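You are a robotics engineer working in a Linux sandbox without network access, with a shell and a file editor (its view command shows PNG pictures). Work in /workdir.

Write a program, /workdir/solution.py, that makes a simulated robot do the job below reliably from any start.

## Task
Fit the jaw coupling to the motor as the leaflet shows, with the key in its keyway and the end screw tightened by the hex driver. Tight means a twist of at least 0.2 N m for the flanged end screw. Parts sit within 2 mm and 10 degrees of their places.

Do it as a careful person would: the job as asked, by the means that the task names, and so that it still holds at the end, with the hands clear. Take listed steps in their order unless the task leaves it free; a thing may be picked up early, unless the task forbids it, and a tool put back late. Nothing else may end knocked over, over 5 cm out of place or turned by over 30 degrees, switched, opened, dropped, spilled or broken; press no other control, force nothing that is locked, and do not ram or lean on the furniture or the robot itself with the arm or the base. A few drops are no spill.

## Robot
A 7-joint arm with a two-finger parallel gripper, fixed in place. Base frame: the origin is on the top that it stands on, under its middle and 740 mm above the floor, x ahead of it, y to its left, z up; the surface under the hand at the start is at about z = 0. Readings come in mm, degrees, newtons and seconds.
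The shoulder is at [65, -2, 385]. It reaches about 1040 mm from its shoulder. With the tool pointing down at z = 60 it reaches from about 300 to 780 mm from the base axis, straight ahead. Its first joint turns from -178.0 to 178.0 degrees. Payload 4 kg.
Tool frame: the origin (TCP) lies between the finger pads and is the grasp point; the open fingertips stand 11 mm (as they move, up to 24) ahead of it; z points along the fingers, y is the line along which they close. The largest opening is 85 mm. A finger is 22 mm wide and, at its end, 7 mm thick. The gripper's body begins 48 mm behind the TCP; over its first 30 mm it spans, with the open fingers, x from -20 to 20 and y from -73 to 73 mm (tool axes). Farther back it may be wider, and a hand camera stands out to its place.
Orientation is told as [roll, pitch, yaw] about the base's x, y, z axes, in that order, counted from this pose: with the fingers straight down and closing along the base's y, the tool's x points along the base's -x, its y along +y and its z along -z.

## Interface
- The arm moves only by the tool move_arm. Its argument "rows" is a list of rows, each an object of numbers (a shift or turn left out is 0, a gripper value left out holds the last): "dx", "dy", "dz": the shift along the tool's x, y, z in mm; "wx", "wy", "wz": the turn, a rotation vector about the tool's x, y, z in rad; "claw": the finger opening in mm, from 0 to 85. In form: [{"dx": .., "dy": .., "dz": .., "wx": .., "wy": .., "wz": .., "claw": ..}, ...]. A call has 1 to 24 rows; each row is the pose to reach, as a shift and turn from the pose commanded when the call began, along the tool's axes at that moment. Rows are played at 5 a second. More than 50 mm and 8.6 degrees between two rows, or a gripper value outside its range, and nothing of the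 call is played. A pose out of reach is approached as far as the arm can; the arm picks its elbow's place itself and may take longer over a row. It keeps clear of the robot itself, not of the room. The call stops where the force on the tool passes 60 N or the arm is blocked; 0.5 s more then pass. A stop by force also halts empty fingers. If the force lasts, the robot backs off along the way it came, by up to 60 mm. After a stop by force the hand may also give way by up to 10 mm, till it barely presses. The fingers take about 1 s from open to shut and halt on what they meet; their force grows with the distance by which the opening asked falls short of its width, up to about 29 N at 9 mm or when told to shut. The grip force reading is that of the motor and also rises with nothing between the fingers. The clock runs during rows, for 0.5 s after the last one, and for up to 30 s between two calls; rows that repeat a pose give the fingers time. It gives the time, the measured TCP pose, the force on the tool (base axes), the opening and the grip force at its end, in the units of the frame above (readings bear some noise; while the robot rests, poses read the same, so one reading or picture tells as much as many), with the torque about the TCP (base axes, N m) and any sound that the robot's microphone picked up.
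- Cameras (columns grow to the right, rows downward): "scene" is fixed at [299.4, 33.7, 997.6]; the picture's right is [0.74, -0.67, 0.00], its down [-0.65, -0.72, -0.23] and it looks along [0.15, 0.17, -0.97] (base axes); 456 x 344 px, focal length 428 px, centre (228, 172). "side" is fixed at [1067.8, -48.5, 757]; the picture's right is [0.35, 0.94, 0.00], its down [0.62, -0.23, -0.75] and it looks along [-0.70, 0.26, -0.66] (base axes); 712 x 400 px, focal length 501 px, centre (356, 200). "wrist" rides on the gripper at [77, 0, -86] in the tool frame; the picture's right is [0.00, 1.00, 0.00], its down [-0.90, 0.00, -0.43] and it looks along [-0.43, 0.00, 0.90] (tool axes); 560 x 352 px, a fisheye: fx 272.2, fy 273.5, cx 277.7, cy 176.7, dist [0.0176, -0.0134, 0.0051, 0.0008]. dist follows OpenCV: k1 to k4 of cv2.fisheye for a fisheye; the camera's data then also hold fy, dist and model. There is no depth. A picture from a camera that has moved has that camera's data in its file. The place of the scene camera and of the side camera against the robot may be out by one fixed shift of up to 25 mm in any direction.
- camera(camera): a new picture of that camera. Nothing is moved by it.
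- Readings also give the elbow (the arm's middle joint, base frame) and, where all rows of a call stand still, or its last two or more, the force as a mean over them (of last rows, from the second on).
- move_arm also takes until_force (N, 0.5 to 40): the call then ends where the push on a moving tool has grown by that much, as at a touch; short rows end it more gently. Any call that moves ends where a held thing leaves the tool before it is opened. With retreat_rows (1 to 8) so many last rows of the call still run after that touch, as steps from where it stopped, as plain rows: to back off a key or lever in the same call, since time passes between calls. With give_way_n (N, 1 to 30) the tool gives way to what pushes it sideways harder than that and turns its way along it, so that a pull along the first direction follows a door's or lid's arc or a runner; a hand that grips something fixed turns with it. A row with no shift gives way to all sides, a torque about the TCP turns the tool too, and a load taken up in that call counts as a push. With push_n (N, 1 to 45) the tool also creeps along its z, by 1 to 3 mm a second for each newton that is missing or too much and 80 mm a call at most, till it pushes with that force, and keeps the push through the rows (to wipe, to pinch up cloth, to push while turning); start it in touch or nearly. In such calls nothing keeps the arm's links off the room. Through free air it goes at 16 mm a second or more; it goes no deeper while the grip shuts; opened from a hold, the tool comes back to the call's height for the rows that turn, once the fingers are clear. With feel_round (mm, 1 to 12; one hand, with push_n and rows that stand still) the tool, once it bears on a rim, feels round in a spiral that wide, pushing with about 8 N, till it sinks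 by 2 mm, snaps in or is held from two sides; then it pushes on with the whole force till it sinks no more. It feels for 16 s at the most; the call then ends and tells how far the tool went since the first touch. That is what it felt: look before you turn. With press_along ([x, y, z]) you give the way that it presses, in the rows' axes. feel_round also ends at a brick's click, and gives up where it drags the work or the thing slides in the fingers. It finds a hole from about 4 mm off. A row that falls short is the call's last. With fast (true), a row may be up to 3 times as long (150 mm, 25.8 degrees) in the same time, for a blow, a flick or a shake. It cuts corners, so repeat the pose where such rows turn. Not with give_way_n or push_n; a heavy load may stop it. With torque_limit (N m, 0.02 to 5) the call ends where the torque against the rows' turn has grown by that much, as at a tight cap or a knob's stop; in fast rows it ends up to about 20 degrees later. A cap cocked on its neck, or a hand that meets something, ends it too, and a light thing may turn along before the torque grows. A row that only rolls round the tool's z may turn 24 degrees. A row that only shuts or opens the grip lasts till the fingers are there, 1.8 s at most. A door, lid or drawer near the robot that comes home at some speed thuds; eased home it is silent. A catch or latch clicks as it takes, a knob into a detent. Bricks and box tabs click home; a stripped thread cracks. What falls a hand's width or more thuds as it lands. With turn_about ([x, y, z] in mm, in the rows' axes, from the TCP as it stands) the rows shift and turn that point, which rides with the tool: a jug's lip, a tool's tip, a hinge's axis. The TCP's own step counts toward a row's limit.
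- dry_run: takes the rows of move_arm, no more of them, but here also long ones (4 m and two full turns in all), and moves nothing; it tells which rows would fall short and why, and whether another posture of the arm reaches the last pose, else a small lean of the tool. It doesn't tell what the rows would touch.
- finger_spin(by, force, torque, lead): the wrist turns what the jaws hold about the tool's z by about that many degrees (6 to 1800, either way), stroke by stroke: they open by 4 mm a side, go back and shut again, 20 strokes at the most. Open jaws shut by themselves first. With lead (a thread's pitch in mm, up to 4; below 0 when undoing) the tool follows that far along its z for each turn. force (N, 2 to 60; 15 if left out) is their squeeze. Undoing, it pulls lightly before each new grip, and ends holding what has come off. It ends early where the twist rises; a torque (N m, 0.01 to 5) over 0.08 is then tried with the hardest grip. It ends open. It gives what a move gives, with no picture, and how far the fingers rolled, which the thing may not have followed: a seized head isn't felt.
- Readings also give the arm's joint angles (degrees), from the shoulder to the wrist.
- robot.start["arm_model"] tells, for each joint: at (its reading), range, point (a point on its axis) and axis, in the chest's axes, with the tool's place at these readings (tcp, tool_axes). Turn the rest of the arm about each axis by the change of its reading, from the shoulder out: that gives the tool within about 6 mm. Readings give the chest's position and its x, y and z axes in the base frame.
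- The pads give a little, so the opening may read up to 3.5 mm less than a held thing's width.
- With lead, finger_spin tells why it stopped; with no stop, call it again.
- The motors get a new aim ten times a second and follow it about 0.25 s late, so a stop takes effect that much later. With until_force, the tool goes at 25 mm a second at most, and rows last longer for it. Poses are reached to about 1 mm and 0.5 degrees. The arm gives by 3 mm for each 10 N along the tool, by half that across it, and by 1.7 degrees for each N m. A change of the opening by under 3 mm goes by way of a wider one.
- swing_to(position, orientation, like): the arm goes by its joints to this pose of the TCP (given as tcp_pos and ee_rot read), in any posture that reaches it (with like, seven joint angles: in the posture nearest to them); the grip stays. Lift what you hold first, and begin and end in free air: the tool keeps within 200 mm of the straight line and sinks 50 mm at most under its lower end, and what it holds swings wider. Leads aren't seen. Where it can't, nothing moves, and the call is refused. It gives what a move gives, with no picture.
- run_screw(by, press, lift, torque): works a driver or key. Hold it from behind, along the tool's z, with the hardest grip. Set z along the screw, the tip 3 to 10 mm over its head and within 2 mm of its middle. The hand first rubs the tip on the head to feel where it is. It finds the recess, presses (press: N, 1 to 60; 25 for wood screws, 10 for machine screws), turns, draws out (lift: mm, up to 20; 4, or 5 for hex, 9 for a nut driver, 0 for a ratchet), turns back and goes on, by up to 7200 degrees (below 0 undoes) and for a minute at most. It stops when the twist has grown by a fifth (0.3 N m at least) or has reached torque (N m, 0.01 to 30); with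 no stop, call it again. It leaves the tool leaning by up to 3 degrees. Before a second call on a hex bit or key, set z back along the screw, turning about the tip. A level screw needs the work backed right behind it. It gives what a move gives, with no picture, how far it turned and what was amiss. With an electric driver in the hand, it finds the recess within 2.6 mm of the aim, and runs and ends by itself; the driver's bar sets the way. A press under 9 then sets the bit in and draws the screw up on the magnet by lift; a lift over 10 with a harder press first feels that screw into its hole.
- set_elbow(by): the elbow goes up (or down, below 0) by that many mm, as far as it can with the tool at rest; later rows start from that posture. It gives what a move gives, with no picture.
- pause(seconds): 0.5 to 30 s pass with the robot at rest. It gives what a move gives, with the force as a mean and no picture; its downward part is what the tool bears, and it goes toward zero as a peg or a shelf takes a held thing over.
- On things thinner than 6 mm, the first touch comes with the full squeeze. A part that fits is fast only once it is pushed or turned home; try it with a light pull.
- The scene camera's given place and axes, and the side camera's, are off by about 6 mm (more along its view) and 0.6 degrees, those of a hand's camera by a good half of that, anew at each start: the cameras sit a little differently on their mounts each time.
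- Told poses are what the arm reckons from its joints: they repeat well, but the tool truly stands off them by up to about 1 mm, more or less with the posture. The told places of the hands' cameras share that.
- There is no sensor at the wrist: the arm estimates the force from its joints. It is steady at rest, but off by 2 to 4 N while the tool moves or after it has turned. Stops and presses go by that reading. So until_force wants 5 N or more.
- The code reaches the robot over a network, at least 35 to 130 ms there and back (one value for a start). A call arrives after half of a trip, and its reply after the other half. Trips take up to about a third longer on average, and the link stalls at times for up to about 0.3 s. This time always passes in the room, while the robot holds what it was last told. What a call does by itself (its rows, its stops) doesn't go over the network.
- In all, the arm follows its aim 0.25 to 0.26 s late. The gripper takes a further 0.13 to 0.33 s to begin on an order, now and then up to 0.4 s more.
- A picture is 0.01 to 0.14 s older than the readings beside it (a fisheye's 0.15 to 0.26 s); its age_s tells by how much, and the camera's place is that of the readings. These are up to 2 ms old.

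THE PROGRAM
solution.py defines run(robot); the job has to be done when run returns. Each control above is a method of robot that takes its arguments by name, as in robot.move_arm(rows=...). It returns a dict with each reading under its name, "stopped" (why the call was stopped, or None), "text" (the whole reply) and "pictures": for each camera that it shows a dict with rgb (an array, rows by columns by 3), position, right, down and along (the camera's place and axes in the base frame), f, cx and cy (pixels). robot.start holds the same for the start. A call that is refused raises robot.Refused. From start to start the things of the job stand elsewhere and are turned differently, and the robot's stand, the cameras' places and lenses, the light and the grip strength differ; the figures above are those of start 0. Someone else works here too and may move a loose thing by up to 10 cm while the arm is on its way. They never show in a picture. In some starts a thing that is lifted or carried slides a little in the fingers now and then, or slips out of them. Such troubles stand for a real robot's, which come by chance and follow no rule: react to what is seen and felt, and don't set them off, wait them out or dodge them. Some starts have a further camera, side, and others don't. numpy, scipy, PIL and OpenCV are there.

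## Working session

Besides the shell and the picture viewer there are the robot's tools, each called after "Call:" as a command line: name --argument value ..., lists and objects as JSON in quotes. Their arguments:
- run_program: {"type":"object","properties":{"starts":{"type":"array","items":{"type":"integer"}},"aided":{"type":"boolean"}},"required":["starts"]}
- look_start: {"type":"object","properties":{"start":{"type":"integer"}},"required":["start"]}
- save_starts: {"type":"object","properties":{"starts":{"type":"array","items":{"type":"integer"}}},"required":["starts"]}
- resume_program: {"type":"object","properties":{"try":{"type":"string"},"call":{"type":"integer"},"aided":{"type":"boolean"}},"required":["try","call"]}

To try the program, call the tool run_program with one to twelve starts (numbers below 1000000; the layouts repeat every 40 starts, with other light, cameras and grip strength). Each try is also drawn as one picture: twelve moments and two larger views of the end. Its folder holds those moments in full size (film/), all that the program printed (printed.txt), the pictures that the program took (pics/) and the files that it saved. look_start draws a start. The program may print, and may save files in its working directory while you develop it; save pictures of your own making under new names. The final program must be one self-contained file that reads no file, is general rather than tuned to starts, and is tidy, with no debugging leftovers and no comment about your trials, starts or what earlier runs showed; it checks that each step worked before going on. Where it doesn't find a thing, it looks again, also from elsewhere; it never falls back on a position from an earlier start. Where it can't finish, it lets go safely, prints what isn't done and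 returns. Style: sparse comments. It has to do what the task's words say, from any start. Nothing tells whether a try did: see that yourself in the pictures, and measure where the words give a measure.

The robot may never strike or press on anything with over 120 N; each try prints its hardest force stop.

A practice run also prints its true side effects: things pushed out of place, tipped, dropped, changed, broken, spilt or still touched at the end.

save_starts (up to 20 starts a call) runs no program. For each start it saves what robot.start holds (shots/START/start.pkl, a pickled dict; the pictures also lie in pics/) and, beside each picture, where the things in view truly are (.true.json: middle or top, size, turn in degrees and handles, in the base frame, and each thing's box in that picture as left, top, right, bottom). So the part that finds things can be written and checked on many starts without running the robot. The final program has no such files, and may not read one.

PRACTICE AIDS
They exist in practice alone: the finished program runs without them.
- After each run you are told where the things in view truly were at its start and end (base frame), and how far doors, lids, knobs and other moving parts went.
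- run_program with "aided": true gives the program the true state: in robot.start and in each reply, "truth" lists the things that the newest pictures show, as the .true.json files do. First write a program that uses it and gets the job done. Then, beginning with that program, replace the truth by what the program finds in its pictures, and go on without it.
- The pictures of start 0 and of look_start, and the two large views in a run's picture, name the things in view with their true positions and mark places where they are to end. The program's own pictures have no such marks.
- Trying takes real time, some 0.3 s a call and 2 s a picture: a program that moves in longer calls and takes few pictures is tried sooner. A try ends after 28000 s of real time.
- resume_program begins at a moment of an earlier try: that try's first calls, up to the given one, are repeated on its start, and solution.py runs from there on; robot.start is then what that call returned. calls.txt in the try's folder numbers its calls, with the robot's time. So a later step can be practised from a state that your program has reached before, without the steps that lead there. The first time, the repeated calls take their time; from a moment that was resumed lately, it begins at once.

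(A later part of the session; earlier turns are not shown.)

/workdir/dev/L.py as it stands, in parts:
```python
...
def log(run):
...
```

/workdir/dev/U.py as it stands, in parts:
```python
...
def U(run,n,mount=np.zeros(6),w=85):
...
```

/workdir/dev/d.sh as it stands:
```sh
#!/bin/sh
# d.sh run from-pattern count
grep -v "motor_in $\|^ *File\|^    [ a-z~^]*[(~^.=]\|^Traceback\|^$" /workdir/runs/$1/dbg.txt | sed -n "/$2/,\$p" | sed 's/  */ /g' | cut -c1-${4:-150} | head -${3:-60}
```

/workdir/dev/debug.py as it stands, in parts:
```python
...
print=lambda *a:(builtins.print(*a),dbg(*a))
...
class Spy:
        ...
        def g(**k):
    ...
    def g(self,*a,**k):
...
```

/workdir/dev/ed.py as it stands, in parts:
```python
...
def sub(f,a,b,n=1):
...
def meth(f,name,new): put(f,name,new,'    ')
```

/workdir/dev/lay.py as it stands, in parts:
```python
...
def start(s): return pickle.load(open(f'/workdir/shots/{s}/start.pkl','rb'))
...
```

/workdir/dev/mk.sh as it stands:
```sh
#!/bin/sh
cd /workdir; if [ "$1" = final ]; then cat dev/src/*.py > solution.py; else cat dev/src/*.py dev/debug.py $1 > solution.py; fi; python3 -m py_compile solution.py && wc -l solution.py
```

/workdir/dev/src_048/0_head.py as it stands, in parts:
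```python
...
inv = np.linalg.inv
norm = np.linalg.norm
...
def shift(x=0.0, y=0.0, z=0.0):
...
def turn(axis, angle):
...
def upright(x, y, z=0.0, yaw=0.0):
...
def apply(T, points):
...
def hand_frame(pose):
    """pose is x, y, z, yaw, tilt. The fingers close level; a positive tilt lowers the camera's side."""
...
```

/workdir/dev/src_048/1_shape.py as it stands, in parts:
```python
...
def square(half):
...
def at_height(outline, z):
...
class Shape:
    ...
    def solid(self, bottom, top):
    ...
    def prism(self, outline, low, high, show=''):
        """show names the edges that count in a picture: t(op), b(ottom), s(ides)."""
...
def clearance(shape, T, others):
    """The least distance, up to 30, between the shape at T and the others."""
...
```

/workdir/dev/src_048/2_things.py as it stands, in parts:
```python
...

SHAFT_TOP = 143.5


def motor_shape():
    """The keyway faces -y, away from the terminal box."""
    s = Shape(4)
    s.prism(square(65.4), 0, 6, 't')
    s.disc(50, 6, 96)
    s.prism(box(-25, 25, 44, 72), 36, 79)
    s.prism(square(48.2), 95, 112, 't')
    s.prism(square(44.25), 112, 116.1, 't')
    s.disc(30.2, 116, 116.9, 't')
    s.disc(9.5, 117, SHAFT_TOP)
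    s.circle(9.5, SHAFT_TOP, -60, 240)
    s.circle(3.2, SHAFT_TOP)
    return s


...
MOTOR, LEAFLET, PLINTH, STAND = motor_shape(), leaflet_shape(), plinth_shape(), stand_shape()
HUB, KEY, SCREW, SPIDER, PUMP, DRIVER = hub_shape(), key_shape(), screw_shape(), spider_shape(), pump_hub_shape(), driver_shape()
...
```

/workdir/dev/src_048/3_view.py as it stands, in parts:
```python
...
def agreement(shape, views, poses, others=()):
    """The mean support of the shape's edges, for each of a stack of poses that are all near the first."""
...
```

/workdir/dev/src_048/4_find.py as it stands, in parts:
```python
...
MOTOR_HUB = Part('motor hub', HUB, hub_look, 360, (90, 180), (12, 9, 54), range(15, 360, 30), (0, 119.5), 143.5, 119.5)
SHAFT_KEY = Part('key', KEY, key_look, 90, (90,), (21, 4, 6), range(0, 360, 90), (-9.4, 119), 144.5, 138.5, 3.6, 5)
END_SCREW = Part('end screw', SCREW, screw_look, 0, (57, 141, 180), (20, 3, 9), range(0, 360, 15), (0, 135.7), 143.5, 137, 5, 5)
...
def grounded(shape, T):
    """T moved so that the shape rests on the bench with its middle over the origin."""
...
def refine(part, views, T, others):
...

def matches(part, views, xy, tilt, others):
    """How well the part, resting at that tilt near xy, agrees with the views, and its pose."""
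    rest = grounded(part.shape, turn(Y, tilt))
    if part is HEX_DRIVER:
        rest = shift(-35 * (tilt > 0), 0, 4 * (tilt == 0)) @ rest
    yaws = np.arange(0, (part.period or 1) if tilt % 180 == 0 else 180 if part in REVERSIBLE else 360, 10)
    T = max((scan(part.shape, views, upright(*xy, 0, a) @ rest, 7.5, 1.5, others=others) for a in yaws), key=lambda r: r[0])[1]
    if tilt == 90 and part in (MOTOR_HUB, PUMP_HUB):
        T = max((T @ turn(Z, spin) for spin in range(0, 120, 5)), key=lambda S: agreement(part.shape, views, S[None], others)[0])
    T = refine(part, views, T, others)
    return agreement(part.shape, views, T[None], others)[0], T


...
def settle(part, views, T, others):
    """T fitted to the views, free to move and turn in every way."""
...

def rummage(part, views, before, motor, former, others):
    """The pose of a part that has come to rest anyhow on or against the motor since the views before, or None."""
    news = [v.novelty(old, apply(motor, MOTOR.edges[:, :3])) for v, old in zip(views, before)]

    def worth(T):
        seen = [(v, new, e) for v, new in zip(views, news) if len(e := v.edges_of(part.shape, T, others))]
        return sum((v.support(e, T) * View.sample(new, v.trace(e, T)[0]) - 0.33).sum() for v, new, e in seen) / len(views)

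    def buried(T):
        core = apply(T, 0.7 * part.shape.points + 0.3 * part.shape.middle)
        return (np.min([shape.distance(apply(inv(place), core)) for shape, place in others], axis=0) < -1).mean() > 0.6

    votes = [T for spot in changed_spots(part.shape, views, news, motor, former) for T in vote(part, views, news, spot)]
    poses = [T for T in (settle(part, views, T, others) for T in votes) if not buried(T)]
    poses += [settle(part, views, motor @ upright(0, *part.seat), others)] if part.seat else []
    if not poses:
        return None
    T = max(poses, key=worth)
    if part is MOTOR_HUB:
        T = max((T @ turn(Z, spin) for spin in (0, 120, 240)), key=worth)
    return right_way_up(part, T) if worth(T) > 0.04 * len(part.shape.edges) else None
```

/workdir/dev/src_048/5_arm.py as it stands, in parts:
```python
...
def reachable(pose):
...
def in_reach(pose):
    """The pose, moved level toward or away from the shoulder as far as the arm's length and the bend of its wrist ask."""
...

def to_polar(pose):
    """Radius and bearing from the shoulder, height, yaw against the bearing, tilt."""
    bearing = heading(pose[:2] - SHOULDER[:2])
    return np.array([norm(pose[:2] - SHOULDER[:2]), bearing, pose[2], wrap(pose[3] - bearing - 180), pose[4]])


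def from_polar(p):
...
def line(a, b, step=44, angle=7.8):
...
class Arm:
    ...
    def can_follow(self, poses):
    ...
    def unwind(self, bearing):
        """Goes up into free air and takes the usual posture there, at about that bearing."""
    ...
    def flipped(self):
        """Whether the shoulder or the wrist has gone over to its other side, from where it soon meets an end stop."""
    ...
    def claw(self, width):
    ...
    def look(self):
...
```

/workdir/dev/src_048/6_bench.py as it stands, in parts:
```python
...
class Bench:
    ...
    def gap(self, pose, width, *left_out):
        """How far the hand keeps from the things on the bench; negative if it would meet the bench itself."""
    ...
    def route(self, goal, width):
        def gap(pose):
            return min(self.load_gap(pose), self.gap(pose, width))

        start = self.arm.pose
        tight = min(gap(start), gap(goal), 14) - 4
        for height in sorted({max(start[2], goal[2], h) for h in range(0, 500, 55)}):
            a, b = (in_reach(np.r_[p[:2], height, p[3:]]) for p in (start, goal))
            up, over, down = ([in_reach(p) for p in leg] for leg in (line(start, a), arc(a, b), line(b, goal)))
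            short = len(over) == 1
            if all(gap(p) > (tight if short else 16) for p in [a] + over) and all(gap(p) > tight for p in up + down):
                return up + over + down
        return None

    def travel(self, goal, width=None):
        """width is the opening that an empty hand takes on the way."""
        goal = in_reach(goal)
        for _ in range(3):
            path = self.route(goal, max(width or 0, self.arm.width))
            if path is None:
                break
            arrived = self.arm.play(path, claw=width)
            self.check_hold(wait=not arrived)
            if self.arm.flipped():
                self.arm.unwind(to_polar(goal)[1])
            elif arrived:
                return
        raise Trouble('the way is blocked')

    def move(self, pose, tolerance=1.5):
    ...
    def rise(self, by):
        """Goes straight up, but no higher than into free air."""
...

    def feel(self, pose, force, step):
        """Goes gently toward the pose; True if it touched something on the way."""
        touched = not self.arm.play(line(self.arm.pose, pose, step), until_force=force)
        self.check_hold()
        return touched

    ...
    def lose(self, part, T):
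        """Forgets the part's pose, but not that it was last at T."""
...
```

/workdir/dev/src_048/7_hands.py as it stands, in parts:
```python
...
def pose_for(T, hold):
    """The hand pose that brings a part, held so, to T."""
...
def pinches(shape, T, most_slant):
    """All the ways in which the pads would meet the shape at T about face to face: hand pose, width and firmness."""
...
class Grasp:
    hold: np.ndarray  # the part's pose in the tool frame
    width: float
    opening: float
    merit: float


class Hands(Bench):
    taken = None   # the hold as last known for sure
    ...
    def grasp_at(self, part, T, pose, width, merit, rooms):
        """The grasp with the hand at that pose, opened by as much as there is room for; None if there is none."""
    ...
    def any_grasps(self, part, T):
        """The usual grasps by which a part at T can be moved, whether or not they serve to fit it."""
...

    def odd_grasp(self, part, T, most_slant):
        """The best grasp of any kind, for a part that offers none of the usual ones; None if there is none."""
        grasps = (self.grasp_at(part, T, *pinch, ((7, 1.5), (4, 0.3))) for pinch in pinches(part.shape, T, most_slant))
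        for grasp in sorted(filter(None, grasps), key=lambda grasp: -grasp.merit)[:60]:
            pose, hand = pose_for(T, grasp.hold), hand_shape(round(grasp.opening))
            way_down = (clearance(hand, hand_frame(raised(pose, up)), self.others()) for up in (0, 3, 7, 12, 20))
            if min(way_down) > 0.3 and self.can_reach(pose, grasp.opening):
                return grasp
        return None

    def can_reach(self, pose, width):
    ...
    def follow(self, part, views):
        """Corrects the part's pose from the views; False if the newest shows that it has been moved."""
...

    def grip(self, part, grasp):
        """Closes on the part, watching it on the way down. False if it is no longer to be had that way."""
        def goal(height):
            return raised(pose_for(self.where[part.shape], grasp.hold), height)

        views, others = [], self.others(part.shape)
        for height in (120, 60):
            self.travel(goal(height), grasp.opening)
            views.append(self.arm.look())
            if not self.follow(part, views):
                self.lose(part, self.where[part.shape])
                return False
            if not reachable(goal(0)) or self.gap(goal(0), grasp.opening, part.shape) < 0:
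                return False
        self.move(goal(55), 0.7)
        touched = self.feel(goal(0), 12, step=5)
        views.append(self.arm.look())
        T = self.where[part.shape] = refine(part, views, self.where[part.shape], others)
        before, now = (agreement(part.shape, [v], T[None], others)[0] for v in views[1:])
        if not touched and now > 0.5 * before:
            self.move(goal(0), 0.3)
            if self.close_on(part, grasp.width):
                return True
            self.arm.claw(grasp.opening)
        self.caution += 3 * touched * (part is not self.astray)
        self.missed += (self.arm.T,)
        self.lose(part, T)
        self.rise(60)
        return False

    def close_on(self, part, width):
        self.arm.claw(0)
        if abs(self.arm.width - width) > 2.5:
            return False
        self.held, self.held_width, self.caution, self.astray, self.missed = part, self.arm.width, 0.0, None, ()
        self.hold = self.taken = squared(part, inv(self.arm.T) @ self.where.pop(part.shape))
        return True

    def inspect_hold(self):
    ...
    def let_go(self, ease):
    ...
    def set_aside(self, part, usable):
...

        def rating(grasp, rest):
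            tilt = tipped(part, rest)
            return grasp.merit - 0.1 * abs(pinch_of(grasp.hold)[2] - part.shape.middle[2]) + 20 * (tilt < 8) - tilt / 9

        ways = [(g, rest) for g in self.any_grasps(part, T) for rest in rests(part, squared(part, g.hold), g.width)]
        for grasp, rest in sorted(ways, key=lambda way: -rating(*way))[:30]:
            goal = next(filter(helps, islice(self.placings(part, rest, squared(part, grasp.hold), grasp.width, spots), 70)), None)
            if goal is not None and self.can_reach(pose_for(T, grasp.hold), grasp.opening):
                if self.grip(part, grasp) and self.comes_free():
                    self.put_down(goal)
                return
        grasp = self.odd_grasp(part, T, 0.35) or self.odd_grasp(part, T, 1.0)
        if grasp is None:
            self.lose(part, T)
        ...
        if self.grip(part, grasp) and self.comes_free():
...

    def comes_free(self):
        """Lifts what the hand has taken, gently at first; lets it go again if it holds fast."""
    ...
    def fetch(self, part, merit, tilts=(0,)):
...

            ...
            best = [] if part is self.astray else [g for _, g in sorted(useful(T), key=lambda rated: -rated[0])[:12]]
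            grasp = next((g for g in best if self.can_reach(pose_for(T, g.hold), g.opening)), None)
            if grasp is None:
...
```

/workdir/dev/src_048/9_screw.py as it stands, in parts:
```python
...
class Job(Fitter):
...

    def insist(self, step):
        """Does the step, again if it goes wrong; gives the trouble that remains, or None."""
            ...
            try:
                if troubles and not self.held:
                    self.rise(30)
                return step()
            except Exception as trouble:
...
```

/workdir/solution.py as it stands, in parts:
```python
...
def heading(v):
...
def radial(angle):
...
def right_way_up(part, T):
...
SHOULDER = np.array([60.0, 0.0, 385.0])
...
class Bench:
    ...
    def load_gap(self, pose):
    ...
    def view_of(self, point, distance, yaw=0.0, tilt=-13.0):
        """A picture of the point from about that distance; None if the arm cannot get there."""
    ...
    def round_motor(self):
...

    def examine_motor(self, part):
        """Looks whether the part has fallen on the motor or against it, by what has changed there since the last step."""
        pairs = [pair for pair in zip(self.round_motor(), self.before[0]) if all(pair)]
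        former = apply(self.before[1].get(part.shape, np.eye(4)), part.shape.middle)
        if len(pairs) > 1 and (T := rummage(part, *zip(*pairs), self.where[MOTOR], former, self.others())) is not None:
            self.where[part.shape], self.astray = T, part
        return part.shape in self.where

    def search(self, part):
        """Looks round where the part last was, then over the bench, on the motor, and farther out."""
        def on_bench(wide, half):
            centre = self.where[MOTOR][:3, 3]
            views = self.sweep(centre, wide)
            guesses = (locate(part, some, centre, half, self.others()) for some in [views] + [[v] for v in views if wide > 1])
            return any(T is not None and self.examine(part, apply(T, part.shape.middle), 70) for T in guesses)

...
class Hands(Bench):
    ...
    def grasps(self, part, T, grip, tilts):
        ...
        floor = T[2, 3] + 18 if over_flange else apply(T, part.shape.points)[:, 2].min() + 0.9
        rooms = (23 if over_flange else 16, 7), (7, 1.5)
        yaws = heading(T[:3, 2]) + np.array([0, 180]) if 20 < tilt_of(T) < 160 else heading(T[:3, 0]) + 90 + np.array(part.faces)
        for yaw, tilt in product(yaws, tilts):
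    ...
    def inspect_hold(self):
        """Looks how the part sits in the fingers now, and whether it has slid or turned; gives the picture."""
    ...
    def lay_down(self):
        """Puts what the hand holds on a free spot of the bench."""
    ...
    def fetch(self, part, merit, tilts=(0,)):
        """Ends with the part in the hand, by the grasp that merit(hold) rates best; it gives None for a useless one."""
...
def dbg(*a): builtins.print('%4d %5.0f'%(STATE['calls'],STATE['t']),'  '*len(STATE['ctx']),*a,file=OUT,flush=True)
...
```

```bash
cd /workdir/dev; python3 - <<'E'
from ed import *
sub('2_things',"""    s.prism(square(65.4), 0, 6, 't')
""","""    s.prism(square(65.4), 0, 6, 't')
    s.solid(at_height(square(65.4), 6), at_height(square(64), 8))
""")
sub('5_arm','''def to_polar(pose):''','''def along(pose, way, by):
    return pose + np.r_[by * way, 0, 0]


def to_polar(pose):''')
sub('6_bench','''        tight = min(gap(start), gap(goal), 14) - 4
        for height''','''        if gap(goal) < 0.3:
            return None
        tight = min(gap(start), gap(goal), 14) - 4
        for height''')
sub('6_bench','''            if all(gap(p) > (tight if short else 16) for p in [a] + over) and all(gap(p) > tight for p in up + down):
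''','''            legs = ([a] + over, tight if short else 16), (up, tight), (down, max(tight, 0.3))
            if all(gap(p) > least for leg, least in legs for p in leg):
''')
sub('6_bench','''        if gap(goal) < 0.3:
            return None
''','')
sub('6_bench','''            if self.arm.flipped():
                self.arm.unwind''','''            if self.arm.stopped:
                break
            if self.arm.flipped() or not arrived:
                self.arm.unwind''')
sub('6_bench','''    def feel(self, pose, force, step):''','''    def way_out(self, pose, width, load=None, hold=None):
        """The steepest direction, between the planes of the fingers, in which the hand and its load leave that pose; or None."""
        def room(way, by):
            there = along(pose, way, by)
            loaded = clearance(load, hand_frame(there) @ hold, self.others(load)) if load and by > 35 else 30
            return min(self.gap(there, width, load), loaded)

        least = np.clip(room(Z, 0) - 0.7, 0.2, 2)
        for lean in (0, 15, -15, 30, -30, 45, -45, 60, -60):
            way = -hand_frame([0, 0, 0, pose[3], lean])[:3, 2]
            if all(room(way, by) > (4 if by > 35 else least) for by in (60, 20, 4, 10, 30, 40, 50, 75, 90, 105, 120)):
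                return way
        return None

    def retreat(self, by):
        """Takes the hand up, or out from under what hangs over it."""
        way = self.way_out(self.arm.pose, self.arm.width, self.held and self.held.shape, self.hold)
        if way is None or way[2] > 0.99:
            self.rise(by)
        else:
            self.move(in_reach(along(self.arm.pose, way, 120)))

    def feel(self, pose, force, step):''')
sub('7_hands','''    merit: float

''','''    merit: float
    way: np.ndarray = None  # the direction from which the hand comes

''')
meth('7_hands','odd_grasp','''    def odd_grasp(self, part, T, most_slant):
        """The best grasp of any kind, for a part that offers none of the usual ones; None if there is none."""
        grasps = (self.grasp_at(part, T, *pinch, ((7, 1.5), (4, 0.3))) for pinch in pinches(part.shape, T, most_slant))
        return next((g for g in sorted(filter(None, grasps), key=lambda g: -g.merit)[:60] if self.can_take(part, T, g)), None)
''')
meth('7_hands','can_reach','''    def can_reach(self, pose, width, way=Z):
        stops = [along(pose, way, by) for by in (120, 60, 0)[int(way[2] > 0.99):]]
        path = self.route(in_reach(stops[0]), width)
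        return path is not None and self.arm.can_follow(path + stops[1:])

    def can_take(self, part, T, grasp):
        """Whether the hand gets to the grasp and away with the part; notes the way in the grasp."""
        pose = pose_for(T, grasp.hold)
        grasp.way = self.way_out(pose, grasp.opening, part.shape, grasp.hold)
        return grasp.way is not None and self.can_reach(pose, grasp.opening, grasp.way)
''')
meth('7_hands','grip','''    def grip(self, part, grasp):
        """Closes on the part, watching it on the way in. False if it is no longer to be had that way."""
        def goal(back):
            return along(pose_for(self.where[part.shape], grasp.hold), grasp.way, back)

        def open_way():
            return reachable(goal(0)) and min(self.gap(goal(back), grasp.opening, part.shape) for back in (0, 10, 25, 40, 60)) > 0

        views, others = [], self.others(part.shape)
        for back in (120, 60):
            if views and grasp.way[2] < 0.99:
                self.feel(goal(back), 12, step=5)
            else:
                self.travel(goal(back), grasp.opening)
            views.append(self.arm.look())
            if not self.follow(part, views):
                self.lose(part, self.where[part.shape])
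            if part.shape not in self.where or not open_way():
                self.retreat(0)
                return False
        self.move(goal(55), 0.7)
        touched = self.feel(goal(0), 12, step=5)
        views.append(self.arm.look())
        T = self.where[part.shape] = refine(part, views, self.where[part.shape], others)
        before, now = (agreement(part.shape, [v], T[None], others)[0] for v in views[1:])
        if not touched and now > 0.5 * before:
            free = next((goal(back) for back in (0, 0.5, 1, 1.5) if self.gap(goal(back), grasp.opening, part.shape) > -0.5), None)
            if free is not None:
                self.move(free, 0.3)
            if self.close_on(part, grasp.width):
                return True
            self.arm.claw(grasp.opening)
        self.caution += 3 * touched * (part is not self.astray)
        self.missed += (self.arm.T,)
        self.lose(part, T)
        self.retreat(60)
        return False
''')
sub('7_hands','if goal is not None and self.can_reach(pose_for(T, grasp.hold), grasp.opening):','if goal is not None and self.can_take(part, T, grasp):')
sub('7_hands','''                if self.grip(part, grasp) and self.comes_free():
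                    self.put_down''','''                if self.grip(part, grasp) and self.comes_free(grasp.way):
                    self.put_down''')
sub('7_hands','''        if self.grip(part, grasp) and self.comes_free():
''','''        if self.grip(part, grasp) and self.comes_free(grasp.way):
''')
meth('7_hands','comes_free','''    def comes_free(self, way):
        """Lifts what the hand has taken, gently at first; lets it go again if it holds fast."""
        part, T = self.held, self.arm.T @ self.hold
        stuck = self.feel(along(self.arm.pose, way, 10), 20, step=2.5)
        if stuck:
            self.let_go(6)
            self.lose(part, T)
        self.retreat(25)
        return not stuck
''')
sub('7_hands','grasp = next((g for g in best if self.can_reach(pose_for(T, g.hold), g.opening)), None)','grasp = next((g for g in best if self.can_take(part, T, g) and g.way[2] > 0.99), None)')
sub('9_screw','''                if troubles and not self.held:
                    self.rise(30)
''','''                if troubles and not self.held:
                    self.recover()
''')
sub('9_screw','''    def insist(self, step):''','''    def recover(self):
        """Takes the empty hand up from where a step went wrong, in another posture of the arm if need be."""
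        try:
            self.retreat(30)
        except Trouble:
            self.arm.unwind(to_polar(self.arm.pose)[1])

    def insist(self, step):''')
E
sed -n '/def route/,/def move/p' src/6_bench.py; grep -n "def along\|[ (]along\b" src/*.py | cut -c1-140
```

```text
    def route(self, goal, width):
        def gap(pose):
            return min(self.load_gap(pose), self.gap(pose, width))

        start = self.arm.pose
        tight = min(gap(start), gap(goal), 14) - 4
        for height in sorted({max(start[2], goal[2], h) for h in range(0, 500, 55)}):
            a, b = (in_reach(np.r_[p[:2], height, p[3:]]) for p in (start, goal))
            up, over, down = ([in_reach(p) for p in leg] for leg in (line(start, a), arc(a, b), line(b, goal)))
            short = len(over) == 1
            legs = ([a] + over, tight if short else 16), (up, tight), (down, max(tight, 0.3))
            if all(gap(p) > least for leg, least in legs for p in leg):
                return up + over + down
        return None

    def travel(self, goal, width=None):
        """width is the opening that an empty hand takes on the way."""
        goal = in_reach(goal)
        for _ in range(3):
            path = self.route(goal, max(width or 0, self.arm.width))
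            if path is None:
                break
            arrived = self.arm.play(path, claw=width)
            self.check_hold(wait=not arrived)
            if self.arm.stopped:
                break
            if self.arm.flipped() or not arrived:
                self.arm.unwind(to_polar(goal)[1])
            elif arrived:
                return
        raise Trouble('the way is blocked')

    def move(self, pose, tolerance=1.5):
src/3_view.py:97:        along = self.project((edges[:, :3] + 0.2 * edges[:, 3:]) @ R + t) - uv
src/3_view.py:98:        return uv, along[..., ::-1] * [-1, 1] / (norm(along, axis=-1, keepdims=True) + 1e-9)
src/3_view.py:192:    """T moved along the bench and turned about its own upright."""
src/5_arm.py:52:def along(pose, way, by):
src/6_bench.py:84:            there = along(pose, way, by)
src/6_bench.py:101:            self.move(in_reach(along(self.arm.pose, way, 120)))
src/6_bench.py:137:        """Looks where the fixed camera aims first, then all along the bench."""
src/6_bench.py:139:        eye, along = np.array(scene['position']), np.array(scene['along'])
src/6_bench.py:140:        aim = heading(eye - along * eye[2] / along[2] - SHOULDER)
src/7_hands.py:121:            grips = [(along, *part.grip[1:]) for along in ((12, 10, 14, 8, 16, 5, 19) if fallen else (18, 21))]
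src/7_hands.py:160:            return along(pose_for(self.where[part.shape], grasp.hold), grasp.way, back)
src/7_hands.py:299:        stuck = self.feel(along(self.arm.pose, way, 10), 20, step=2.5)
```

```bash
cd /workdir/dev; sed -i 's/\balong(/backed(/g' src/5_arm.py src/6_bench.py src/7_hands.py; python3 - <<'E'
from ed import *
sub('7_hands','''            if views and grasp.way[2] < 0.99:
                self.feel(goal(back), 12, step=5)
            else:
                self.travel(goal(back), grasp.opening)
''','''            self.travel(goal(back), grasp.opening)
''')
sub('6_bench','''        for height in sorted({max(start[2]''','''        if norm(goal[:3] - start[:3]) < 80 and len(line(start, goal, 80)) == 1:
            if all(gap(p) > max(tight, 0.3) for p in line(start, goal, 8)):
                return [goal]
        for height in sorted({max(start[2]''')
sub('6_bench','''                self.arm.unwind(to_polar(goal)[1])
            elif arrived:
                return''','''                self.arm.unwind(to_polar(goal)[1])
            else:
                return''')
E
grep -h "STOP" ../runs/04*/dbg.txt | sed 's/^ *[0-9]* *[0-9]* *//' | cut -c1-70 | sed 's/\[.*//;s/[0-9.]\+/N/g' | sort | uniq -c | sort -rn | head -6
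cat > t39.py <<'E'
from U import *
class Fake:
    def __init__(s,pose): s.pose=pose; s.width=85; s.T=hand_frame(pose)
    def can_follow(s,p): return True
def job_of(run,drop):
    Lg=log(run); e=next(e for e in Lg if 'DRIVER' in e['where'] and 'PUMP' in e['where'] and e['ctx'] and e['ctx'][0].startswith('mount'))
    j=Job.__new__(Job); j.arm=Fake(from_polar([480,10,300,0,0])); j.where={globals()[k]:T for k,T in e['where'].items()}
    j.where[HUB]=j.where[MOTOR]@upright(0,*MOTOR_HUB.seat); j.held=j.hold=None; j.astray=None; j.arm.mount=Lg[-1]['mount']
    return j
if __name__=='__main__':
  for a,f,part,bef,news in (('050_start1000','049_start1000',SHAFT_KEY,(138,142,147,151),[(293,298,302,306),(381,385,389,393),(446,450,454,458),(546,551,555,559),(711,715,719,723),(870,874,878,882)]),
      ('050_start1196','049_start1196',END_SCREW,(195,199,203,208),[(348,352,356,360),(455,459,463,467),(492,496,500,504)])):
    j=job_of(a,part); former=apply(j.where.pop(part.shape),part.shape.middle); M=j.where[MOTOR]
    for ns in news:
        T=rummage(part,[U(f,n,j.arm.mount) for n in ns],[U(f,n,j.arm.mount) for n in bef],M,former,j.others(part.shape))
        if T is None: print(ns[0],None); continue
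        j.where[part.shape]=T; t=time.time()
        gs=[g for g in j.any_grasps(part,T) if j.can_take(part,T,g)]; g=j.odd_grasp(part,T,0.35)
        print(ns[0],apply(inv(M)@T,part.shape.middle).round(1),(inv(M)@T)[:3,2],'usual',len(gs),'odd',g and (pose_for(T,g.hold)[3:].round(),round(g.width),round(g.merit),g.way),'%.0fs'%(time.time()-t))
E
python3 t39.py
```

```text
     23 STOP move_arm stopped in row N: the held thing left the tool; the comm
     11 STOP move_arm stopped in row N: the held thing left the tool; the com
293 [ 36.3 -54.7  10.6] [-0.35 -0.92  0.17] usual 0 odd None 5s
381 [ 35.9 -55.1   8. ] [-0.32 -0.93  0.18] usual 0 odd None 4s
446 [ 36.  -54.4   9.3] [-0.38 -0.9   0.18] usual 0 odd None 4s
546 [ 36.7 -55.1   9.3] [-0.39 -0.9   0.2 ] usual 0 odd None 4s
711 [ 36.2 -54.3  13.7] [-0.38 -0.92  0.14] usual 0 odd None 7s
870 [ 35.9 -55.3   8.5] [-0.38 -0.9   0.19] usual 0 odd None 3s
348 [ 40.4 -51.8  12.1] [ 0.21 -0.01  0.98] usual 3 odd (array([-210.,   15.]), 10, 4, array([ 0.43, -0.25,  0.87])) 19s
455 [ 44.7 -49.2   7.5] [-0.15 -0.02  0.99] usual 3 odd None 19s
492 [ 43.4 -49.8  15.6] [ 0.1   0.04 -0.99] usual 0 odd (array([-190.,   30.]), 6, 3, array([ 0.25, -0.04,  0.97])) 19s
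```

```bash
cd /workdir/dev; python3 - <<'E'
from ed import *
sub('2_things','SHAFT_TOP = 143.5\n','SHAFT_TOP, FOOT_TOP = 143.5, 8.0\n')
sub('2_things','at_height(square(64), 8))','at_height(square(64), FOOT_TOP))')
sub('4_find','''def matches(part, views, xy, tilt, others):
    """How well the part, resting at that tilt near xy, agrees with the views, and its pose."""
    rest = grounded(part.shape, turn(Y, tilt))''','''def matches(part, views, xy, tilt, others, floor=0.0):
    """How well the part, resting at that tilt near xy, agrees with the views, and its pose."""
    rest = shift(z=floor) @ grounded(part.shape, turn(Y, tilt))''')
sub('4_find','''def rummage(part''','''def at_foot(part, views, T, motor, others):
    """The pose of a part that lies about at T: on the motor's foot, beside it, or leaning on it if that agrees clearly better."""
    xy = apply(T, part.shape.middle)[:2]
    out = abs(apply(inv(motor), [*xy, 0])[:2]).max()
    floors = [FOOT_TOP] * bool(out < 72) + [0.0] * bool(out > 62)
    found = [matches(part, views, xy, tilt, others, floor) for tilt, floor in product((0, *part.fallen), floors)]
    found += [(agreement(part.shape, views, S[None], others)[0] - 0.08, S) for S in (settle(part, views, S, others) for S in (T, *dict(found).values()))]
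    return max(found, key=lambda rated: rated[0])[1]


def rummage(part''')
E
sed -i 's/SHAFT_TOP, FOOT_TOP/SHAFT_TOP, FOOT_TOP/' src/2_things.py; sed -n '/^def agreement/,/^$/p' src/3_view.py; grep -n "^END_SCREW\|^SHAFT_KEY\|^FLANGE_GRIP\|^COUPLING_SPIDER\|^REVERSIBLE" -A1 src/4_find.py | cut -c1-190
cat > t40.py <<'E'
from t39 import *
for a,f,part,T0,sets in (('050_start1000','049_start1000',SHAFT_KEY,[36,-54,9],[(335,339,343),(400,404,408),(330,),(482,),(645,),(482,645)]),
      ('050_start1196','049_start1196',END_SCREW,[42,-51,15],[(409,413,417),(384,),(473,483)])):
    j=job_of(a,part); j.where.pop(part.shape); M=j.where[MOTOR]
    for ns in sets:
        vs=[U(f,n,j.arm.mount) for n in ns]; t=time.time(); others=j.others(part.shape); xy=apply(M,T0)[:2]
        print('  ',[(tl,round(matches(part,vs,xy,tl,others,8)[0],2)) for tl in (0,*part.fallen)],end=' ')
        T=at_foot(part,vs,M@shift(*T0)@turn(X,80)@shift(*-part.shape.middle),M,others); j.where[part.shape]=T
        gs=sorted([g for g in j.any_grasps(part,T) if j.can_take(part,T,g)],key=lambda g:-g.merit); g=gs[0] if gs else j.odd_grasp(part,T,0.35)
        print(ns[0],apply(inv(M)@T,part.shape.middle).round(1),(inv(M)@T)[:3,2],'usual',len(gs),g and (pose_for(T,g.hold)[3:].round(),round(g.width),round(g.merit),g.way),'%.0fs'%(time.time()-t))
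E
python3 t40.py
```

```text
def agreement(shape, views, poses, others=()):
    """The mean support of the shape's edges, for each of a stack of poses that are all near the first."""
    total, count = np.zeros(len(poses)), 0
    for v in views:
        edges = v.edges_of(shape, poses[0], others)
        if len(edges):
            total, count = total + v.support(edges, poses).sum(1), count + len(edges)
    return total / max(count, 8)

149:SHAFT_KEY = Part('key', KEY, key_look, 90, (90,), (21, 4, 6), range(0, 360, 90), (-9.4, 119), 144.5, 138.5, 3.6, 5)
150:END_SCREW = Part('end screw', SCREW, screw_look, 0, (57, 141, 180), (20, 3, 9), range(0, 360, 15), (0, 135.7), 143.5, 137, 5, 5)
151:COUPLING_SPIDER = Part('spider', SPIDER, spider_look, 60, (90,), (11.5, 4, 53), range(0, 360, 60), (0, 144.5), 158.5, 151.5)
152-PUMP_HUB = Part('pump hub', PUMP, pump_look, 120, (90, 180), (25, 9, 54), range(15, 360, 30), (0, 145), 159.5, 145)
--
154:FLANGE_GRIP = 15.7, 3, 24
155-PARTS = MOTOR_HUB, PUMP_HUB, COUPLING_SPIDER, END_SCREW, SHAFT_KEY
156:REVERSIBLE = SHAFT_KEY, COUPLING_SPIDER
157-
   [(0, np.float64(0.36)), (90, np.float64(0.5))] 335 [ 36.1 -55.5  11.2] [0.35 0.94 0.  ] usual 0 (array([-110.,  -30.]), 6, 2, array([-0.09, -0.24,  0.97])) 15s
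   [(0, np.float64(0.43)), (90, np.float64(0.47))] 400 [ 36.9 -53.6  11. ] [0.34 0.94 0.  ] usual 0 (array([-110.,  -30.]), 6, 1, array([-0.09, -0.24,  0.97])) 14s
   [(0, np.float64(0.27)), (90, np.float64(0.69))] 330 [ 36.7 -54.6  10.9] [0.37 0.93 0.  ] usual 0 (array([-110.,  -30.]), 6, 1, array([-0.09, -0.24,  0.97])) 13s
   [(0, np.float64(0.4)), (90, np.float64(0.64))] 482 [ 43.7 -61.9  11. ] [-0.94  0.33  0.  ] usual 0 (array([-200.,   15.]), 6, 4, array([ 0.47, -0.17,  0.87])) 15s
   [(0, np.float64(0.78)), (90, np.float64(0.64))] 645 [ 39.1 -48.7  20. ] [0. 0. 1.] usual 0 (array([-200.,   30.]), 6, 5, array([ 0.24, -0.09,  0.97])) 24s
   [(0, np.float64(0.56)), (90, np.float64(0.57))] 482 [ 43.7 -61.4  10.9] [-0.96  0.28  0.  ] usual 0 (array([90., 15.]), 25, 4, array([-0., -0.,  1.])) 12s
   [(0, np.float64(0.51)), (57, np.float64(0.48)), (141, np.float64(0.62)), (180, np.float64(0.75))] 409 [ 43.2 -48.8  19.5] [ 0.  0. -1.] usual 4 (array([-225.,   30.]), 24, 8, array([ 0.18, -0.18,  0.97])) 3s
   [(0, np.float64(0.46)), (57, np.float64(0.51)), (141, np.float64(0.72)), (180, np.float64(0.71))] 384 [ 41.7 -52.9  19.8] [-0.41  0.48 -0.78] usual 0 (array([-230.,   30.]), 6, 8, array([ 0.17, -0.2 ,  0.97])) 11s
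   [(0, np.float64(0.52)), (57, np.float64(0.43)), (141, np.float64(0.56)), (180, np.float64(0.76))] 473 [ 43.1 -48.9  19.4] [ 0.  0. -1.] usual 2 (array([-225.,   30.]), 24, 8, array([ 0.18, -0.18,  0.97])) 3s
```

```bash
cd /workdir/dev; python3 - <<'E'
from ed import *
sub('4_find','''    found += [(agreement(part.shape, views, S[None], others)[0] - 0.08, S) for S in (settle(part, views, S, others) for S in (T, *dict(found).values()))]
''','''    leaning = [settle(part, views, start, others) for start in [T] + [S for _, S in found]]
    found += [(agreement(part.shape, views, S[None], others)[0] - 0.08, S) for S in leaning]
''')
sub('4_find','''    return max(found, key=lambda rated: rated[0])[1]
''','''    return right_way_up(part, max(found, key=lambda rated: rated[0])[1])
''')
meth('6_bench','examine_motor','''    def examine_motor(self, part):
        """Looks whether the part has fallen on the motor or against it, by what has changed there since the last step."""
        pairs, motor = [pair for pair in zip(self.round_motor(), self.before[0]) if all(pair)], self.where[MOTOR]
        former = apply(self.before[1].get(part.shape, np.eye(4)), part.shape.middle)
        T = rummage(part, *zip(*pairs), motor, former, self.others()) if len(pairs) > 1 else None
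        if T is None:
            return False
        spot = apply(T, part.shape.middle)
        if spot[2] < 45:
            outside = heading(spot - motor[:3, 3]) - heading(spot - SHOULDER)
            views = [v for yaw in (-50, 0, 50) if (v := self.view_of(spot, 220, outside + yaw, 12))]
            T = at_foot(part, views, T, motor, self.others()) if views else T
        self.where[part.shape], self.astray = T, part
        return True
''')
sub('7_hands','rooms = (23 if over_flange else 16, 7), (7, 1.5)\n','rooms = [(23 if over_flange else 16, 7), (7, 1.5)] + [(6, 0.4)] * (part is self.astray)\n')
E
cat > x_foot.py <<'E'

def _run(robot):
    import zlib
    job=Job(robot); rng=np.random.default_rng(zlib.crc32(np.asarray(robot.start['pictures']['wrist']['rgb']).tobytes()))
    job.insist(job.survey); M=job.where[MOTOR]
    def drop(part):
        job.fetch(part,lambda hold:0.0); job.rise(40)
        for _ in range(200):
            corner=rng.choice([45,135,225,315])+rng.uniform(-22,22); r=rng.uniform(56,64)+PLUS.get(part.name,0)
            spot=apply(M,r*radial(corner)); yaw=heading(spot-M[:3,3])+rng.choice([0,180]); tilt=-rng.choice([35,45])*np.sign(radial(yaw)@(spot-M[:3,3]))
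            T=grounded(part.shape,hand_frame([0,0,0,yaw,tilt])@job.hold); pose=pose_for(shift(spot[0],spot[1],FOOT_TOP+rng.uniform(3,14))@T,job.hold)
            if reachable(pose) and min(job.gap(pose,job.arm.width+10),job.load_gap(pose))>2 and (way:=job.way_out(pose,job.arm.width+10,part.shape,job.hold)) is not None and job.can_reach(pose,job.arm.width,way): break
        else: return
        job.travel(backed(pose,way,120)); job.move(pose); dbg('DROP',part.name,round(corner),round(r))
        job.arm.claw(min(job.arm.width+10,85)); job.arm.rest(); job.held=None; job.lose(part,job.arm.T@job.hold); job.retreat(60)
    def regain(part):
        if not job.held: job.fetch(part,lambda hold:0.0)
        job.rise(40); job.inspect_hold(); dbg('REGAINED',part.name); job.lay_down(); job.before=job.round_motor(),dict(job.where)
    for part in ORDER:
        try: drop(part)
        except Trouble as e: dbg('drop failed',e); job.recover()
        if job.insist(partial(regain,part)): dbg('GAVE UP',part.name); job.insist(job.lay_down); job.before=job.round_motor(),dict(job.where); ORDER[:]=[p for p in ORDER]; GONE.append(part)
        if len(GONE): break
GONE=[]; PLUS={'end screw':4}
ORDER=[SHAFT_KEY,END_SCREW,SHAFT_KEY,END_SCREW]
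E
./mk.sh /workdir/dev/x_foot.py; python3 -m py_compile ../solution.py; cat e.sh
```

```text
2114 solution.py
#!/bin/sh
# e.sh run from n [extra-exclude]
./d.sh $1 "$2" 3000 400 | grep -v "motor_in\|twist\|<feel\|Trouble:\|round_motor\|inspect_hold\|search\|follow\|SOUND\|^ *[0-9]* [0-9]* \(mount\|insert\|put_down\|turn_back\|engage\)\|sight_tip\|<touch${4:+\\|$4}" | sed 's/array//g; s/the commanded pose is now the measured one//; s/ *\([][()]\) */\1/g; s/^ //; s/^\([0-9]*\) [0-9]*/\1/' | cut -c1-${5:-125} | head -$3
```

Call:
run_program --starts '[0,36,3,14,21,28]' --aided true

```text
start 0: the program ran to its end; ended at 921 s after 703 calls; force stops 0; side effects: none; picture: runs/052_start0/film.png
truly, at the start (base frame, mm): motor hub middle [679.0, 181.0, 20.0], turned -7.0 degrees; shaft key middle [606.0, 124.0, 12.0], turned -127.0 degrees; coupling spider middle [467.0, 309.0, 8.0], turned -19.0 degrees; pump hub middle [265.0, 246.0, 20.0], turned -143.0 degrees; flanged end screw middle [749.0, 365.0, 11.0], turned -80.0 degrees; leaflet middle [440.0, 540.0, 133.0], turned -5.0 degrees
truly, at the end (base frame, mm): motor hub middle [679.0, 181.0, 20.0], turned -7.0 degrees; shaft key middle [621.0, 45.0, 12.0], turned 91.0 degrees; coupling spider middle [467.0, 309.0, 8.0], turned -19.0 degrees; pump hub middle [265.0, 246.0, 20.0], turned -143.0 degrees; flanged end screw middle [541.0, 35.0, 11.0], turned -31.0 degrees; hex driver middle [864.0, 217.0, 71.0], turned -15.0 degrees; parts block middle [811.0, 231.0, 17.0], turned -15.0 degrees; leaflet middle [440.0, 540.0, 133.0], turned -5.0 degrees

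start 36: the program ran to its end; ended at 1499 s after 1095 calls; force stops 0; side effects: none; picture: runs/052_start36/film.png
truly, at the start (base frame, mm): motor hub middle [406.0, 395.0, 20.0], turned -75.0 degrees; shaft key middle [575.0, 128.0, 12.0], turned 152.0 degrees; coupling spider middle [565.0, 388.0, 8.0], turned -160.0 degrees; pump hub middle [295.0, 360.0, 20.0], turned -129.0 degrees; flanged end screw middle [708.0, 311.0, 11.0], turned 130.0 degrees; leaflet middle [416.0, 567.0, 133.0], turned 5.0 degrees
truly, at the end (base frame, mm): motor hub middle [406.0, 395.0, 20.0], turned -75.0 degrees; shaft key middle [563.0, 214.0, 11.0], turned 50.0 degrees; coupling spider middle [565.0, 388.0, 8.0], turned -160.0 degrees; pump hub middle [295.0, 360.0, 20.0], turned -129.0 degrees; flanged end screw middle [330.0, 252.0, 11.0], turned -31.0 degrees; hex driver middle [782.0, 189.0, 71.0], turned 27.0 degrees; parts block middle [733.0, 163.0, 17.0], turned 27.0 degrees; leaflet middle [416.0, 567.0, 133.0], turned 5.0 degrees
Trouble: the end screw lies where the hand cannot take it.
Trouble: the key lies where the hand cannot take it.
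Trouble: the key lies where the hand cannot take it.
Trouble: the key lies where the hand cannot take it.
Trouble: the key lies where the hand cannot take it.
Trouble: the key lies where the hand cannot take it.
Trouble: the key lies where the hand cannot take it.

start 3: the program ran to its end; ended at 755 s after 544 calls; force stops 0; side effects: none; picture: runs/052_start3/film.png
truly, at the start (base frame, mm): motor hub middle [686.0, 221.0, 20.0], turned -139.0 degrees; shaft key middle [541.0, 14.0, 12.0], turned 15.0 degrees; coupling spider middle [382.0, 134.0, 8.0], turned 83.0 degrees; pump hub middle [419.0, 279.0, 20.0], turned 52.0 degrees; flanged end screw middle [449.0, 0.0, 11.0], turned 71.0 degrees; lid middle [495.0, -467.0, 153.0], turned -120.0 degrees; penetrating oil can middle [495.0, -467.0, 81.0], turned -120.0 degrees; hex driver middle [396.0, 0.0, 71.0], turned -145.0 degrees
truly, at the end (base frame, mm): motor hub middle [686.0, 221.0, 20.0], turned -139.0 degrees; shaft key middle [430.0, 254.0, 3.0], turned -126.0 degrees; coupling spider middle [382.0, 134.0, 8.0], turned 83.0 degrees; pump hub middle [419.0, 279.0, 20.0], turned 52.0 degrees; flanged end screw middle [317.0, 211.0, 11.0], turned 149.0 degrees; hex driver middle [396.0, 0.0, 71.0], turned -145.0 degrees; parts block middle [441.0, 31.0, 17.0], turned -145.0 degrees; leaflet middle [755.0, -26.0, 133.0], turned -138.0 degrees
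Trouble: the end screw lies where the hand cannot take it.
Trouble: the key lies where the hand cannot take it.
Trouble: the key lies where the hand cannot take it.
Trouble: the key lies where the hand cannot take it.
Trouble: the key lies where the hand cannot take it.
Trouble: the key lies where the hand cannot take it.
Trouble: the key lies where the hand cannot take it.

start 14: the program ran to its end; ended at 711 s after 529 calls; force stops 0; side effects: none; picture: runs/052_start14/film.png
truly, at the start (base frame, mm): motor hub middle [559.0, 79.0, 20.0], turned -16.0 degrees; shaft key middle [498.0, -5.0, 12.0], turned 58.0 degrees; coupling spider middle [693.0, 271.0, 8.0], turned 79.0 degrees; pump hub middle [637.0, 396.0, 20.0], turned -43.0 degrees; flanged end screw middle [301.0, 77.0, 11.0], turned -157.0 degrees; hex driver middle [293.0, 149.0, 71.0], turned -131.0 degrees; parts block middle [330.0, 190.0, 17.0], turned -131.0 degrees; leaflet middle [759.0, -40.0, 133.0], turned -140.0 degrees
truly, at the end (base frame, mm): motor hub middle [559.0, 79.0, 20.0], turned -16.0 degrees; shaft key middle [428.0, 205.0, 11.0], turned 90.0 degrees; coupling spider middle [693.0, 271.0, 8.0], turned 79.0 degrees; pump hub middle [637.0, 396.0, 20.0], turned -43.0 degrees; flanged end screw middle [301.0, 77.0, 11.0], turned -157.0 degrees; hex driver middle [293.0, 149.0, 71.0], turned -131.0 degrees; parts block middle [330.0, 190.0, 17.0], turned -131.0 degrees; leaflet middle [759.0, -40.0, 133.0], turned -140.0 degrees
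Trouble: the key lies where the hand cannot take it.
Trouble: the key lies where the hand cannot take it.
Trouble: the key lies where the hand cannot take it.
Trouble: the key lies where the hand cannot take it.
Trouble: the key lies where the hand cannot take it.
Trouble: the key is not to be seen.

start 21: the program ran to its end; ended at 762 s after 530 calls; force stops 0; side effects: none; picture: runs/052_start21/film.png
truly, at the start (base frame, mm): motor hub middle [685.0, 332.0, 20.0], turned -123.0 degrees; shaft key middle [413.0, 210.0, 12.0], turned -73.0 degrees; coupling spider middle [756.0, 254.0, 8.0], turned -110.0 degrees; pump hub middle [658.0, 99.0, 20.0], turned -11.0 degrees; flanged end screw middle [371.0, 137.0, 11.0], turned 35.0 degrees; hex driver middle [433.0, 1.0, 71.0], turned -107.0 degrees; parts block middle [450.0, 54.0, 17.0], turned -107.0 degrees
truly, at the end (base frame, mm): motor hub middle [685.0, 332.0, 20.0], turned -123.0 degrees; shaft key middle [573.0, 275.0, 11.0], turned -93.0 degrees; coupling spider middle [756.0, 254.0, 8.0], turned -110.0 degrees; pump hub middle [658.0, 99.0, 20.0], turned -11.0 degrees; flanged end screw middle [371.0, 137.0, 11.0], turned 35.0 degrees; hex driver middle [433.0, 1.0, 71.0], turned -107.0 degrees; parts block middle [450.0, 54.0, 17.0], turned -107.0 degrees; leaflet middle [754.0, -92.0, 133.0], turned -147.0 degrees
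Trouble: the key lies where the hand cannot take it.
Trouble: the key lies where the hand cannot take it.
Trouble: the key is not to be seen.
Trouble: the key lies where the hand cannot take it.
Trouble: the key lies where the hand cannot take it.
Trouble: the key lies where the hand cannot take it.

start 28: the program ran to its end; ended at 963 s after 686 calls; force stops 0; side effects: none; picture: runs/052_start28/film.png
truly, at the start (base frame, mm): motor hub middle [346.0, 269.0, 20.0], turned -63.0 degrees; shaft key middle [478.0, 142.0, 12.0], turned 47.0 degrees; coupling spider middle [658.0, 162.0, 8.0], turned -39.0 degrees; pump hub middle [723.0, 416.0, 20.0], turned 134.0 degrees; flanged end screw middle [370.0, 36.0, 11.0], turned -16.0 degrees; hex driver middle [357.0, -19.0, 71.0], turned -134.0 degrees; parts block middle [395.0, 21.0, 17.0], turned -134.0 degrees; lid middle [495.0, -396.0, 153.0], turned -120.0 degrees; leaflet middle [787.0, 9.0, 133.0], turned -151.0 degrees; penetrating oil can middle [495.0, -396.0, 81.0], turned -120.0 degrees
truly, at the end (base frame, mm): motor hub middle [346.0, 269.0, 20.0], turned -63.0 degrees; shaft key middle [463.0, 263.0, 3.0], turned 120.0 degrees; coupling spider middle [658.0, 162.0, 8.0], turned -39.0 degrees; pump hub middle [723.0, 416.0, 20.0], turned 134.0 degrees; flanged end screw middle [418.0, 367.0, 11.0], turned 150.0 degrees; hex driver middle [357.0, -19.0, 71.0], turned -134.0 degrees; parts block middle [395.0, 21.0, 17.0], turned -134.0 degrees; leaflet middle [787.0, 9.0, 133.0], turned -151.0 degrees
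Trouble: the key lies where the hand cannot take it.
Trouble: the key lies where the hand cannot take it.
Trouble: the key lies where the hand cannot take it.
Trouble: the key lies where the hand cannot take it.
Trouble: the key lies where the hand cannot take it.
Trouble: the key lies where the hand cannot take it.
```

```bash
cd /workdir/runs; for s in 0 36 3 14 21 28; do echo "== $s"; grep -E "DROP|REGAINED|GAVE|<examine_motor|<odd_grasp|<grip|CRASH|drop failed" 052_start$s/dbg.txt | sed 's/array//g;s/np.float64//g; s/ *\([][()]\) */\1/g; s/  */ /g; s/^ *\([0-9]*\) [0-9]*/\1/; s/<examine_motor/EM/; s/<odd_grasp/og/;s/ polar//' | awk '/DROP/{f=1} f' | grep -v "og(0.35,None" | cut -c1-100 | awk '/DROP/{n=0} {n++} n<=6' | head -24; done
```

```text
== 0
123 DROP key 207 62
153 <grip True[436. 26. 28. 113. 30.]w 6.0/13
179 <grip True[372. 29. 26. 30. 0.]w 6.0/22
182 REGAINED key
221 <grip True[774. 28. 37. 2. -14.]w 23.7/40
247 <grip True[647. 7. 43. -6. 0.]w 9.6/32
251 DROP end screw 232 62
282 <grip True[423. 16. 30. 8. -30.]w 23.1/40
307 <grip True[447. 5. 32. -3. 0.]w 23.1/40
339 <grip True[434. 5. 43. -5. 0.]w 8.8/32
342 REGAINED end screw
384 <grip True[378. 31. 26. 29. 0.]w 6.0/22
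388 DROP key 306 64
464 EM #88 True err[0.9 -0.2 0.2]yaw1 tilt 90/90 true[(([45., -56., 11.]), 90)]
476 <grip True[559. 15. 35. -76. 45.]w 6.0/12
506 <grip True[562. 5. 42. -6. 0.]w 6.0/22
509 REGAINED key
552 <grip True[434. 5. 44. -5. 0.]w 8.5/32
556 DROP end screw 312 65
632 EM #122 True err[0.3 -0.7 0.7]yaw0 tilt 57/56 true[(([46., -53., 16.]), 56)]
648 <grip True[560. 16. 40. -75. 15.]w 23.1/31
673 <grip True[484. 4. 43. -4. -0.]w 8.8/32
676 REGAINED end screw
== 36
95 DROP key 234 64
171 EM #38 True err[0.1 -1.7 0.2]yaw1 tilt 90/90 true[(([-46., -59., 11.]), 90)]
177 <grip False[430. 21. 148. 33. -55.]w 12.1/12
250 EM #57 True err[-0. -1.6 0.1]yaw4 tilt 90/90 true[(([-46., -59., 11.]), 90)]
255 <grip False[420. 22. 148. 36. -55.]w 12.5/12
328 EM #76 True err[-0. -1.6 0.1]yaw0 tilt 90/90 true[(([-46., -59., 11.]), 90)]
451 DROP end screw 140 64
467 og(0.35, None, None, None)
467 og(1.0, None, None, None)
540 EM #117 True err[1.8 -0.4 0.5]yaw0 tilt 57/56 true[(([-52., 45., 16.]), 56)]
557 <grip True[495. 40. 34. -90. -45.]w 23.0/30
581 <grip True[370. 43. 43. 2. 0.]w 10.1/32
633 DROP key 323 64
709 EM #151 True err[5.3 5.8 -8.]yaw-31 tilt 90/90 true[(([62., -46., 11.]), 90)]
709 og(0.35, None, None, None)
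709 og(1.0, None, None, None)
783 EM #169 True err[5.3 5.8 -8.]yaw-30 tilt 90/90 true[(([62., -46., 11.]), 90)]
783 og(0.35, None, None, None)
== 3
268 DROP end screw 309 64
283 og(0.35, None, None, None)
283 og(1.0, None, None, None)
357 EM #70 True err[0.1 -0.4 0.4]yaw0 tilt 57/56 true[(([45., -55., 16.]), 56)]
373 <grip True[430. 24. 37. -20. -30.]w 23.2/31
399 <grip True[330. 39. 44. 6. -0.]w 9.9/32
== 14
96 DROP key 316 63
159 EM #35 True err[94.4 -12.1 102.5]yaw7 tilt 72/90 true[(([52., -52., 11.]), 90)]
159 og(0.35, None, None, None)
159 og(1.0, None, None, None)
221 EM #50 True err[94. -12.3 101.8]yaw-2 tilt 64/90 true[(([52., -52., 11.]), 90)]
221 og(0.35, None, None, None)
== 21
96 DROP key 225 63
171 EM #38 True err[7.7 -21.9 0.1]yaw5 tilt 90/90 true[(([-50., -49., 11.]), 90)]
171 og(0.35, None, None, None)
171 og(1.0, None, None, None)
233 EM #53 True err[8.5 -21.8 58.1]yaw42 tilt 85/90 true[(([-50., -49., 11.]), 90)]
233 og(0.35, None, None, None)
== 28
97 DROP key 32 62
128 <grip True[457. 16. 24. 56. -55.]w 6.0/22
156 <grip True[358. 24. 42. 31. -0.]w 6.0/22
159 REGAINED key
201 <grip False[307. 8. 105. -52. -14.]w 32.0/32
230 <grip True[347. 21. 33. -109. -0.]w 23.2/40
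262 DROP end screw 335 65
294 <grip False[418. 30. 88. -17. -30.]w 40.0/40
322 <grip True[428. 29. 27. 16. -30.]w 23.2/40
352 <grip True[487. 45. 26. -5. -45.]w 22.8/40
382 <grip True[501. 44. 32. 52. -15.]w 23.2/40
411 <grip True[512. 46. 44. 0. 0.]w 8.4/32
462 DROP key 311 63
478 og(0.35,([454., 35., 28., -75., -30.]), 25, 4)
496 <grip False[454. 35. 88. -74. -30.]w 32.0/31
509 og(0.35,([466., 34., 29., 96., 30.]), 25, 0)
526 <grip False[465. 34. 89. 96. 30.]w 28.8/28
540 og(0.35,([478., 35., 27., -85., -45.]), 24, 0)
```

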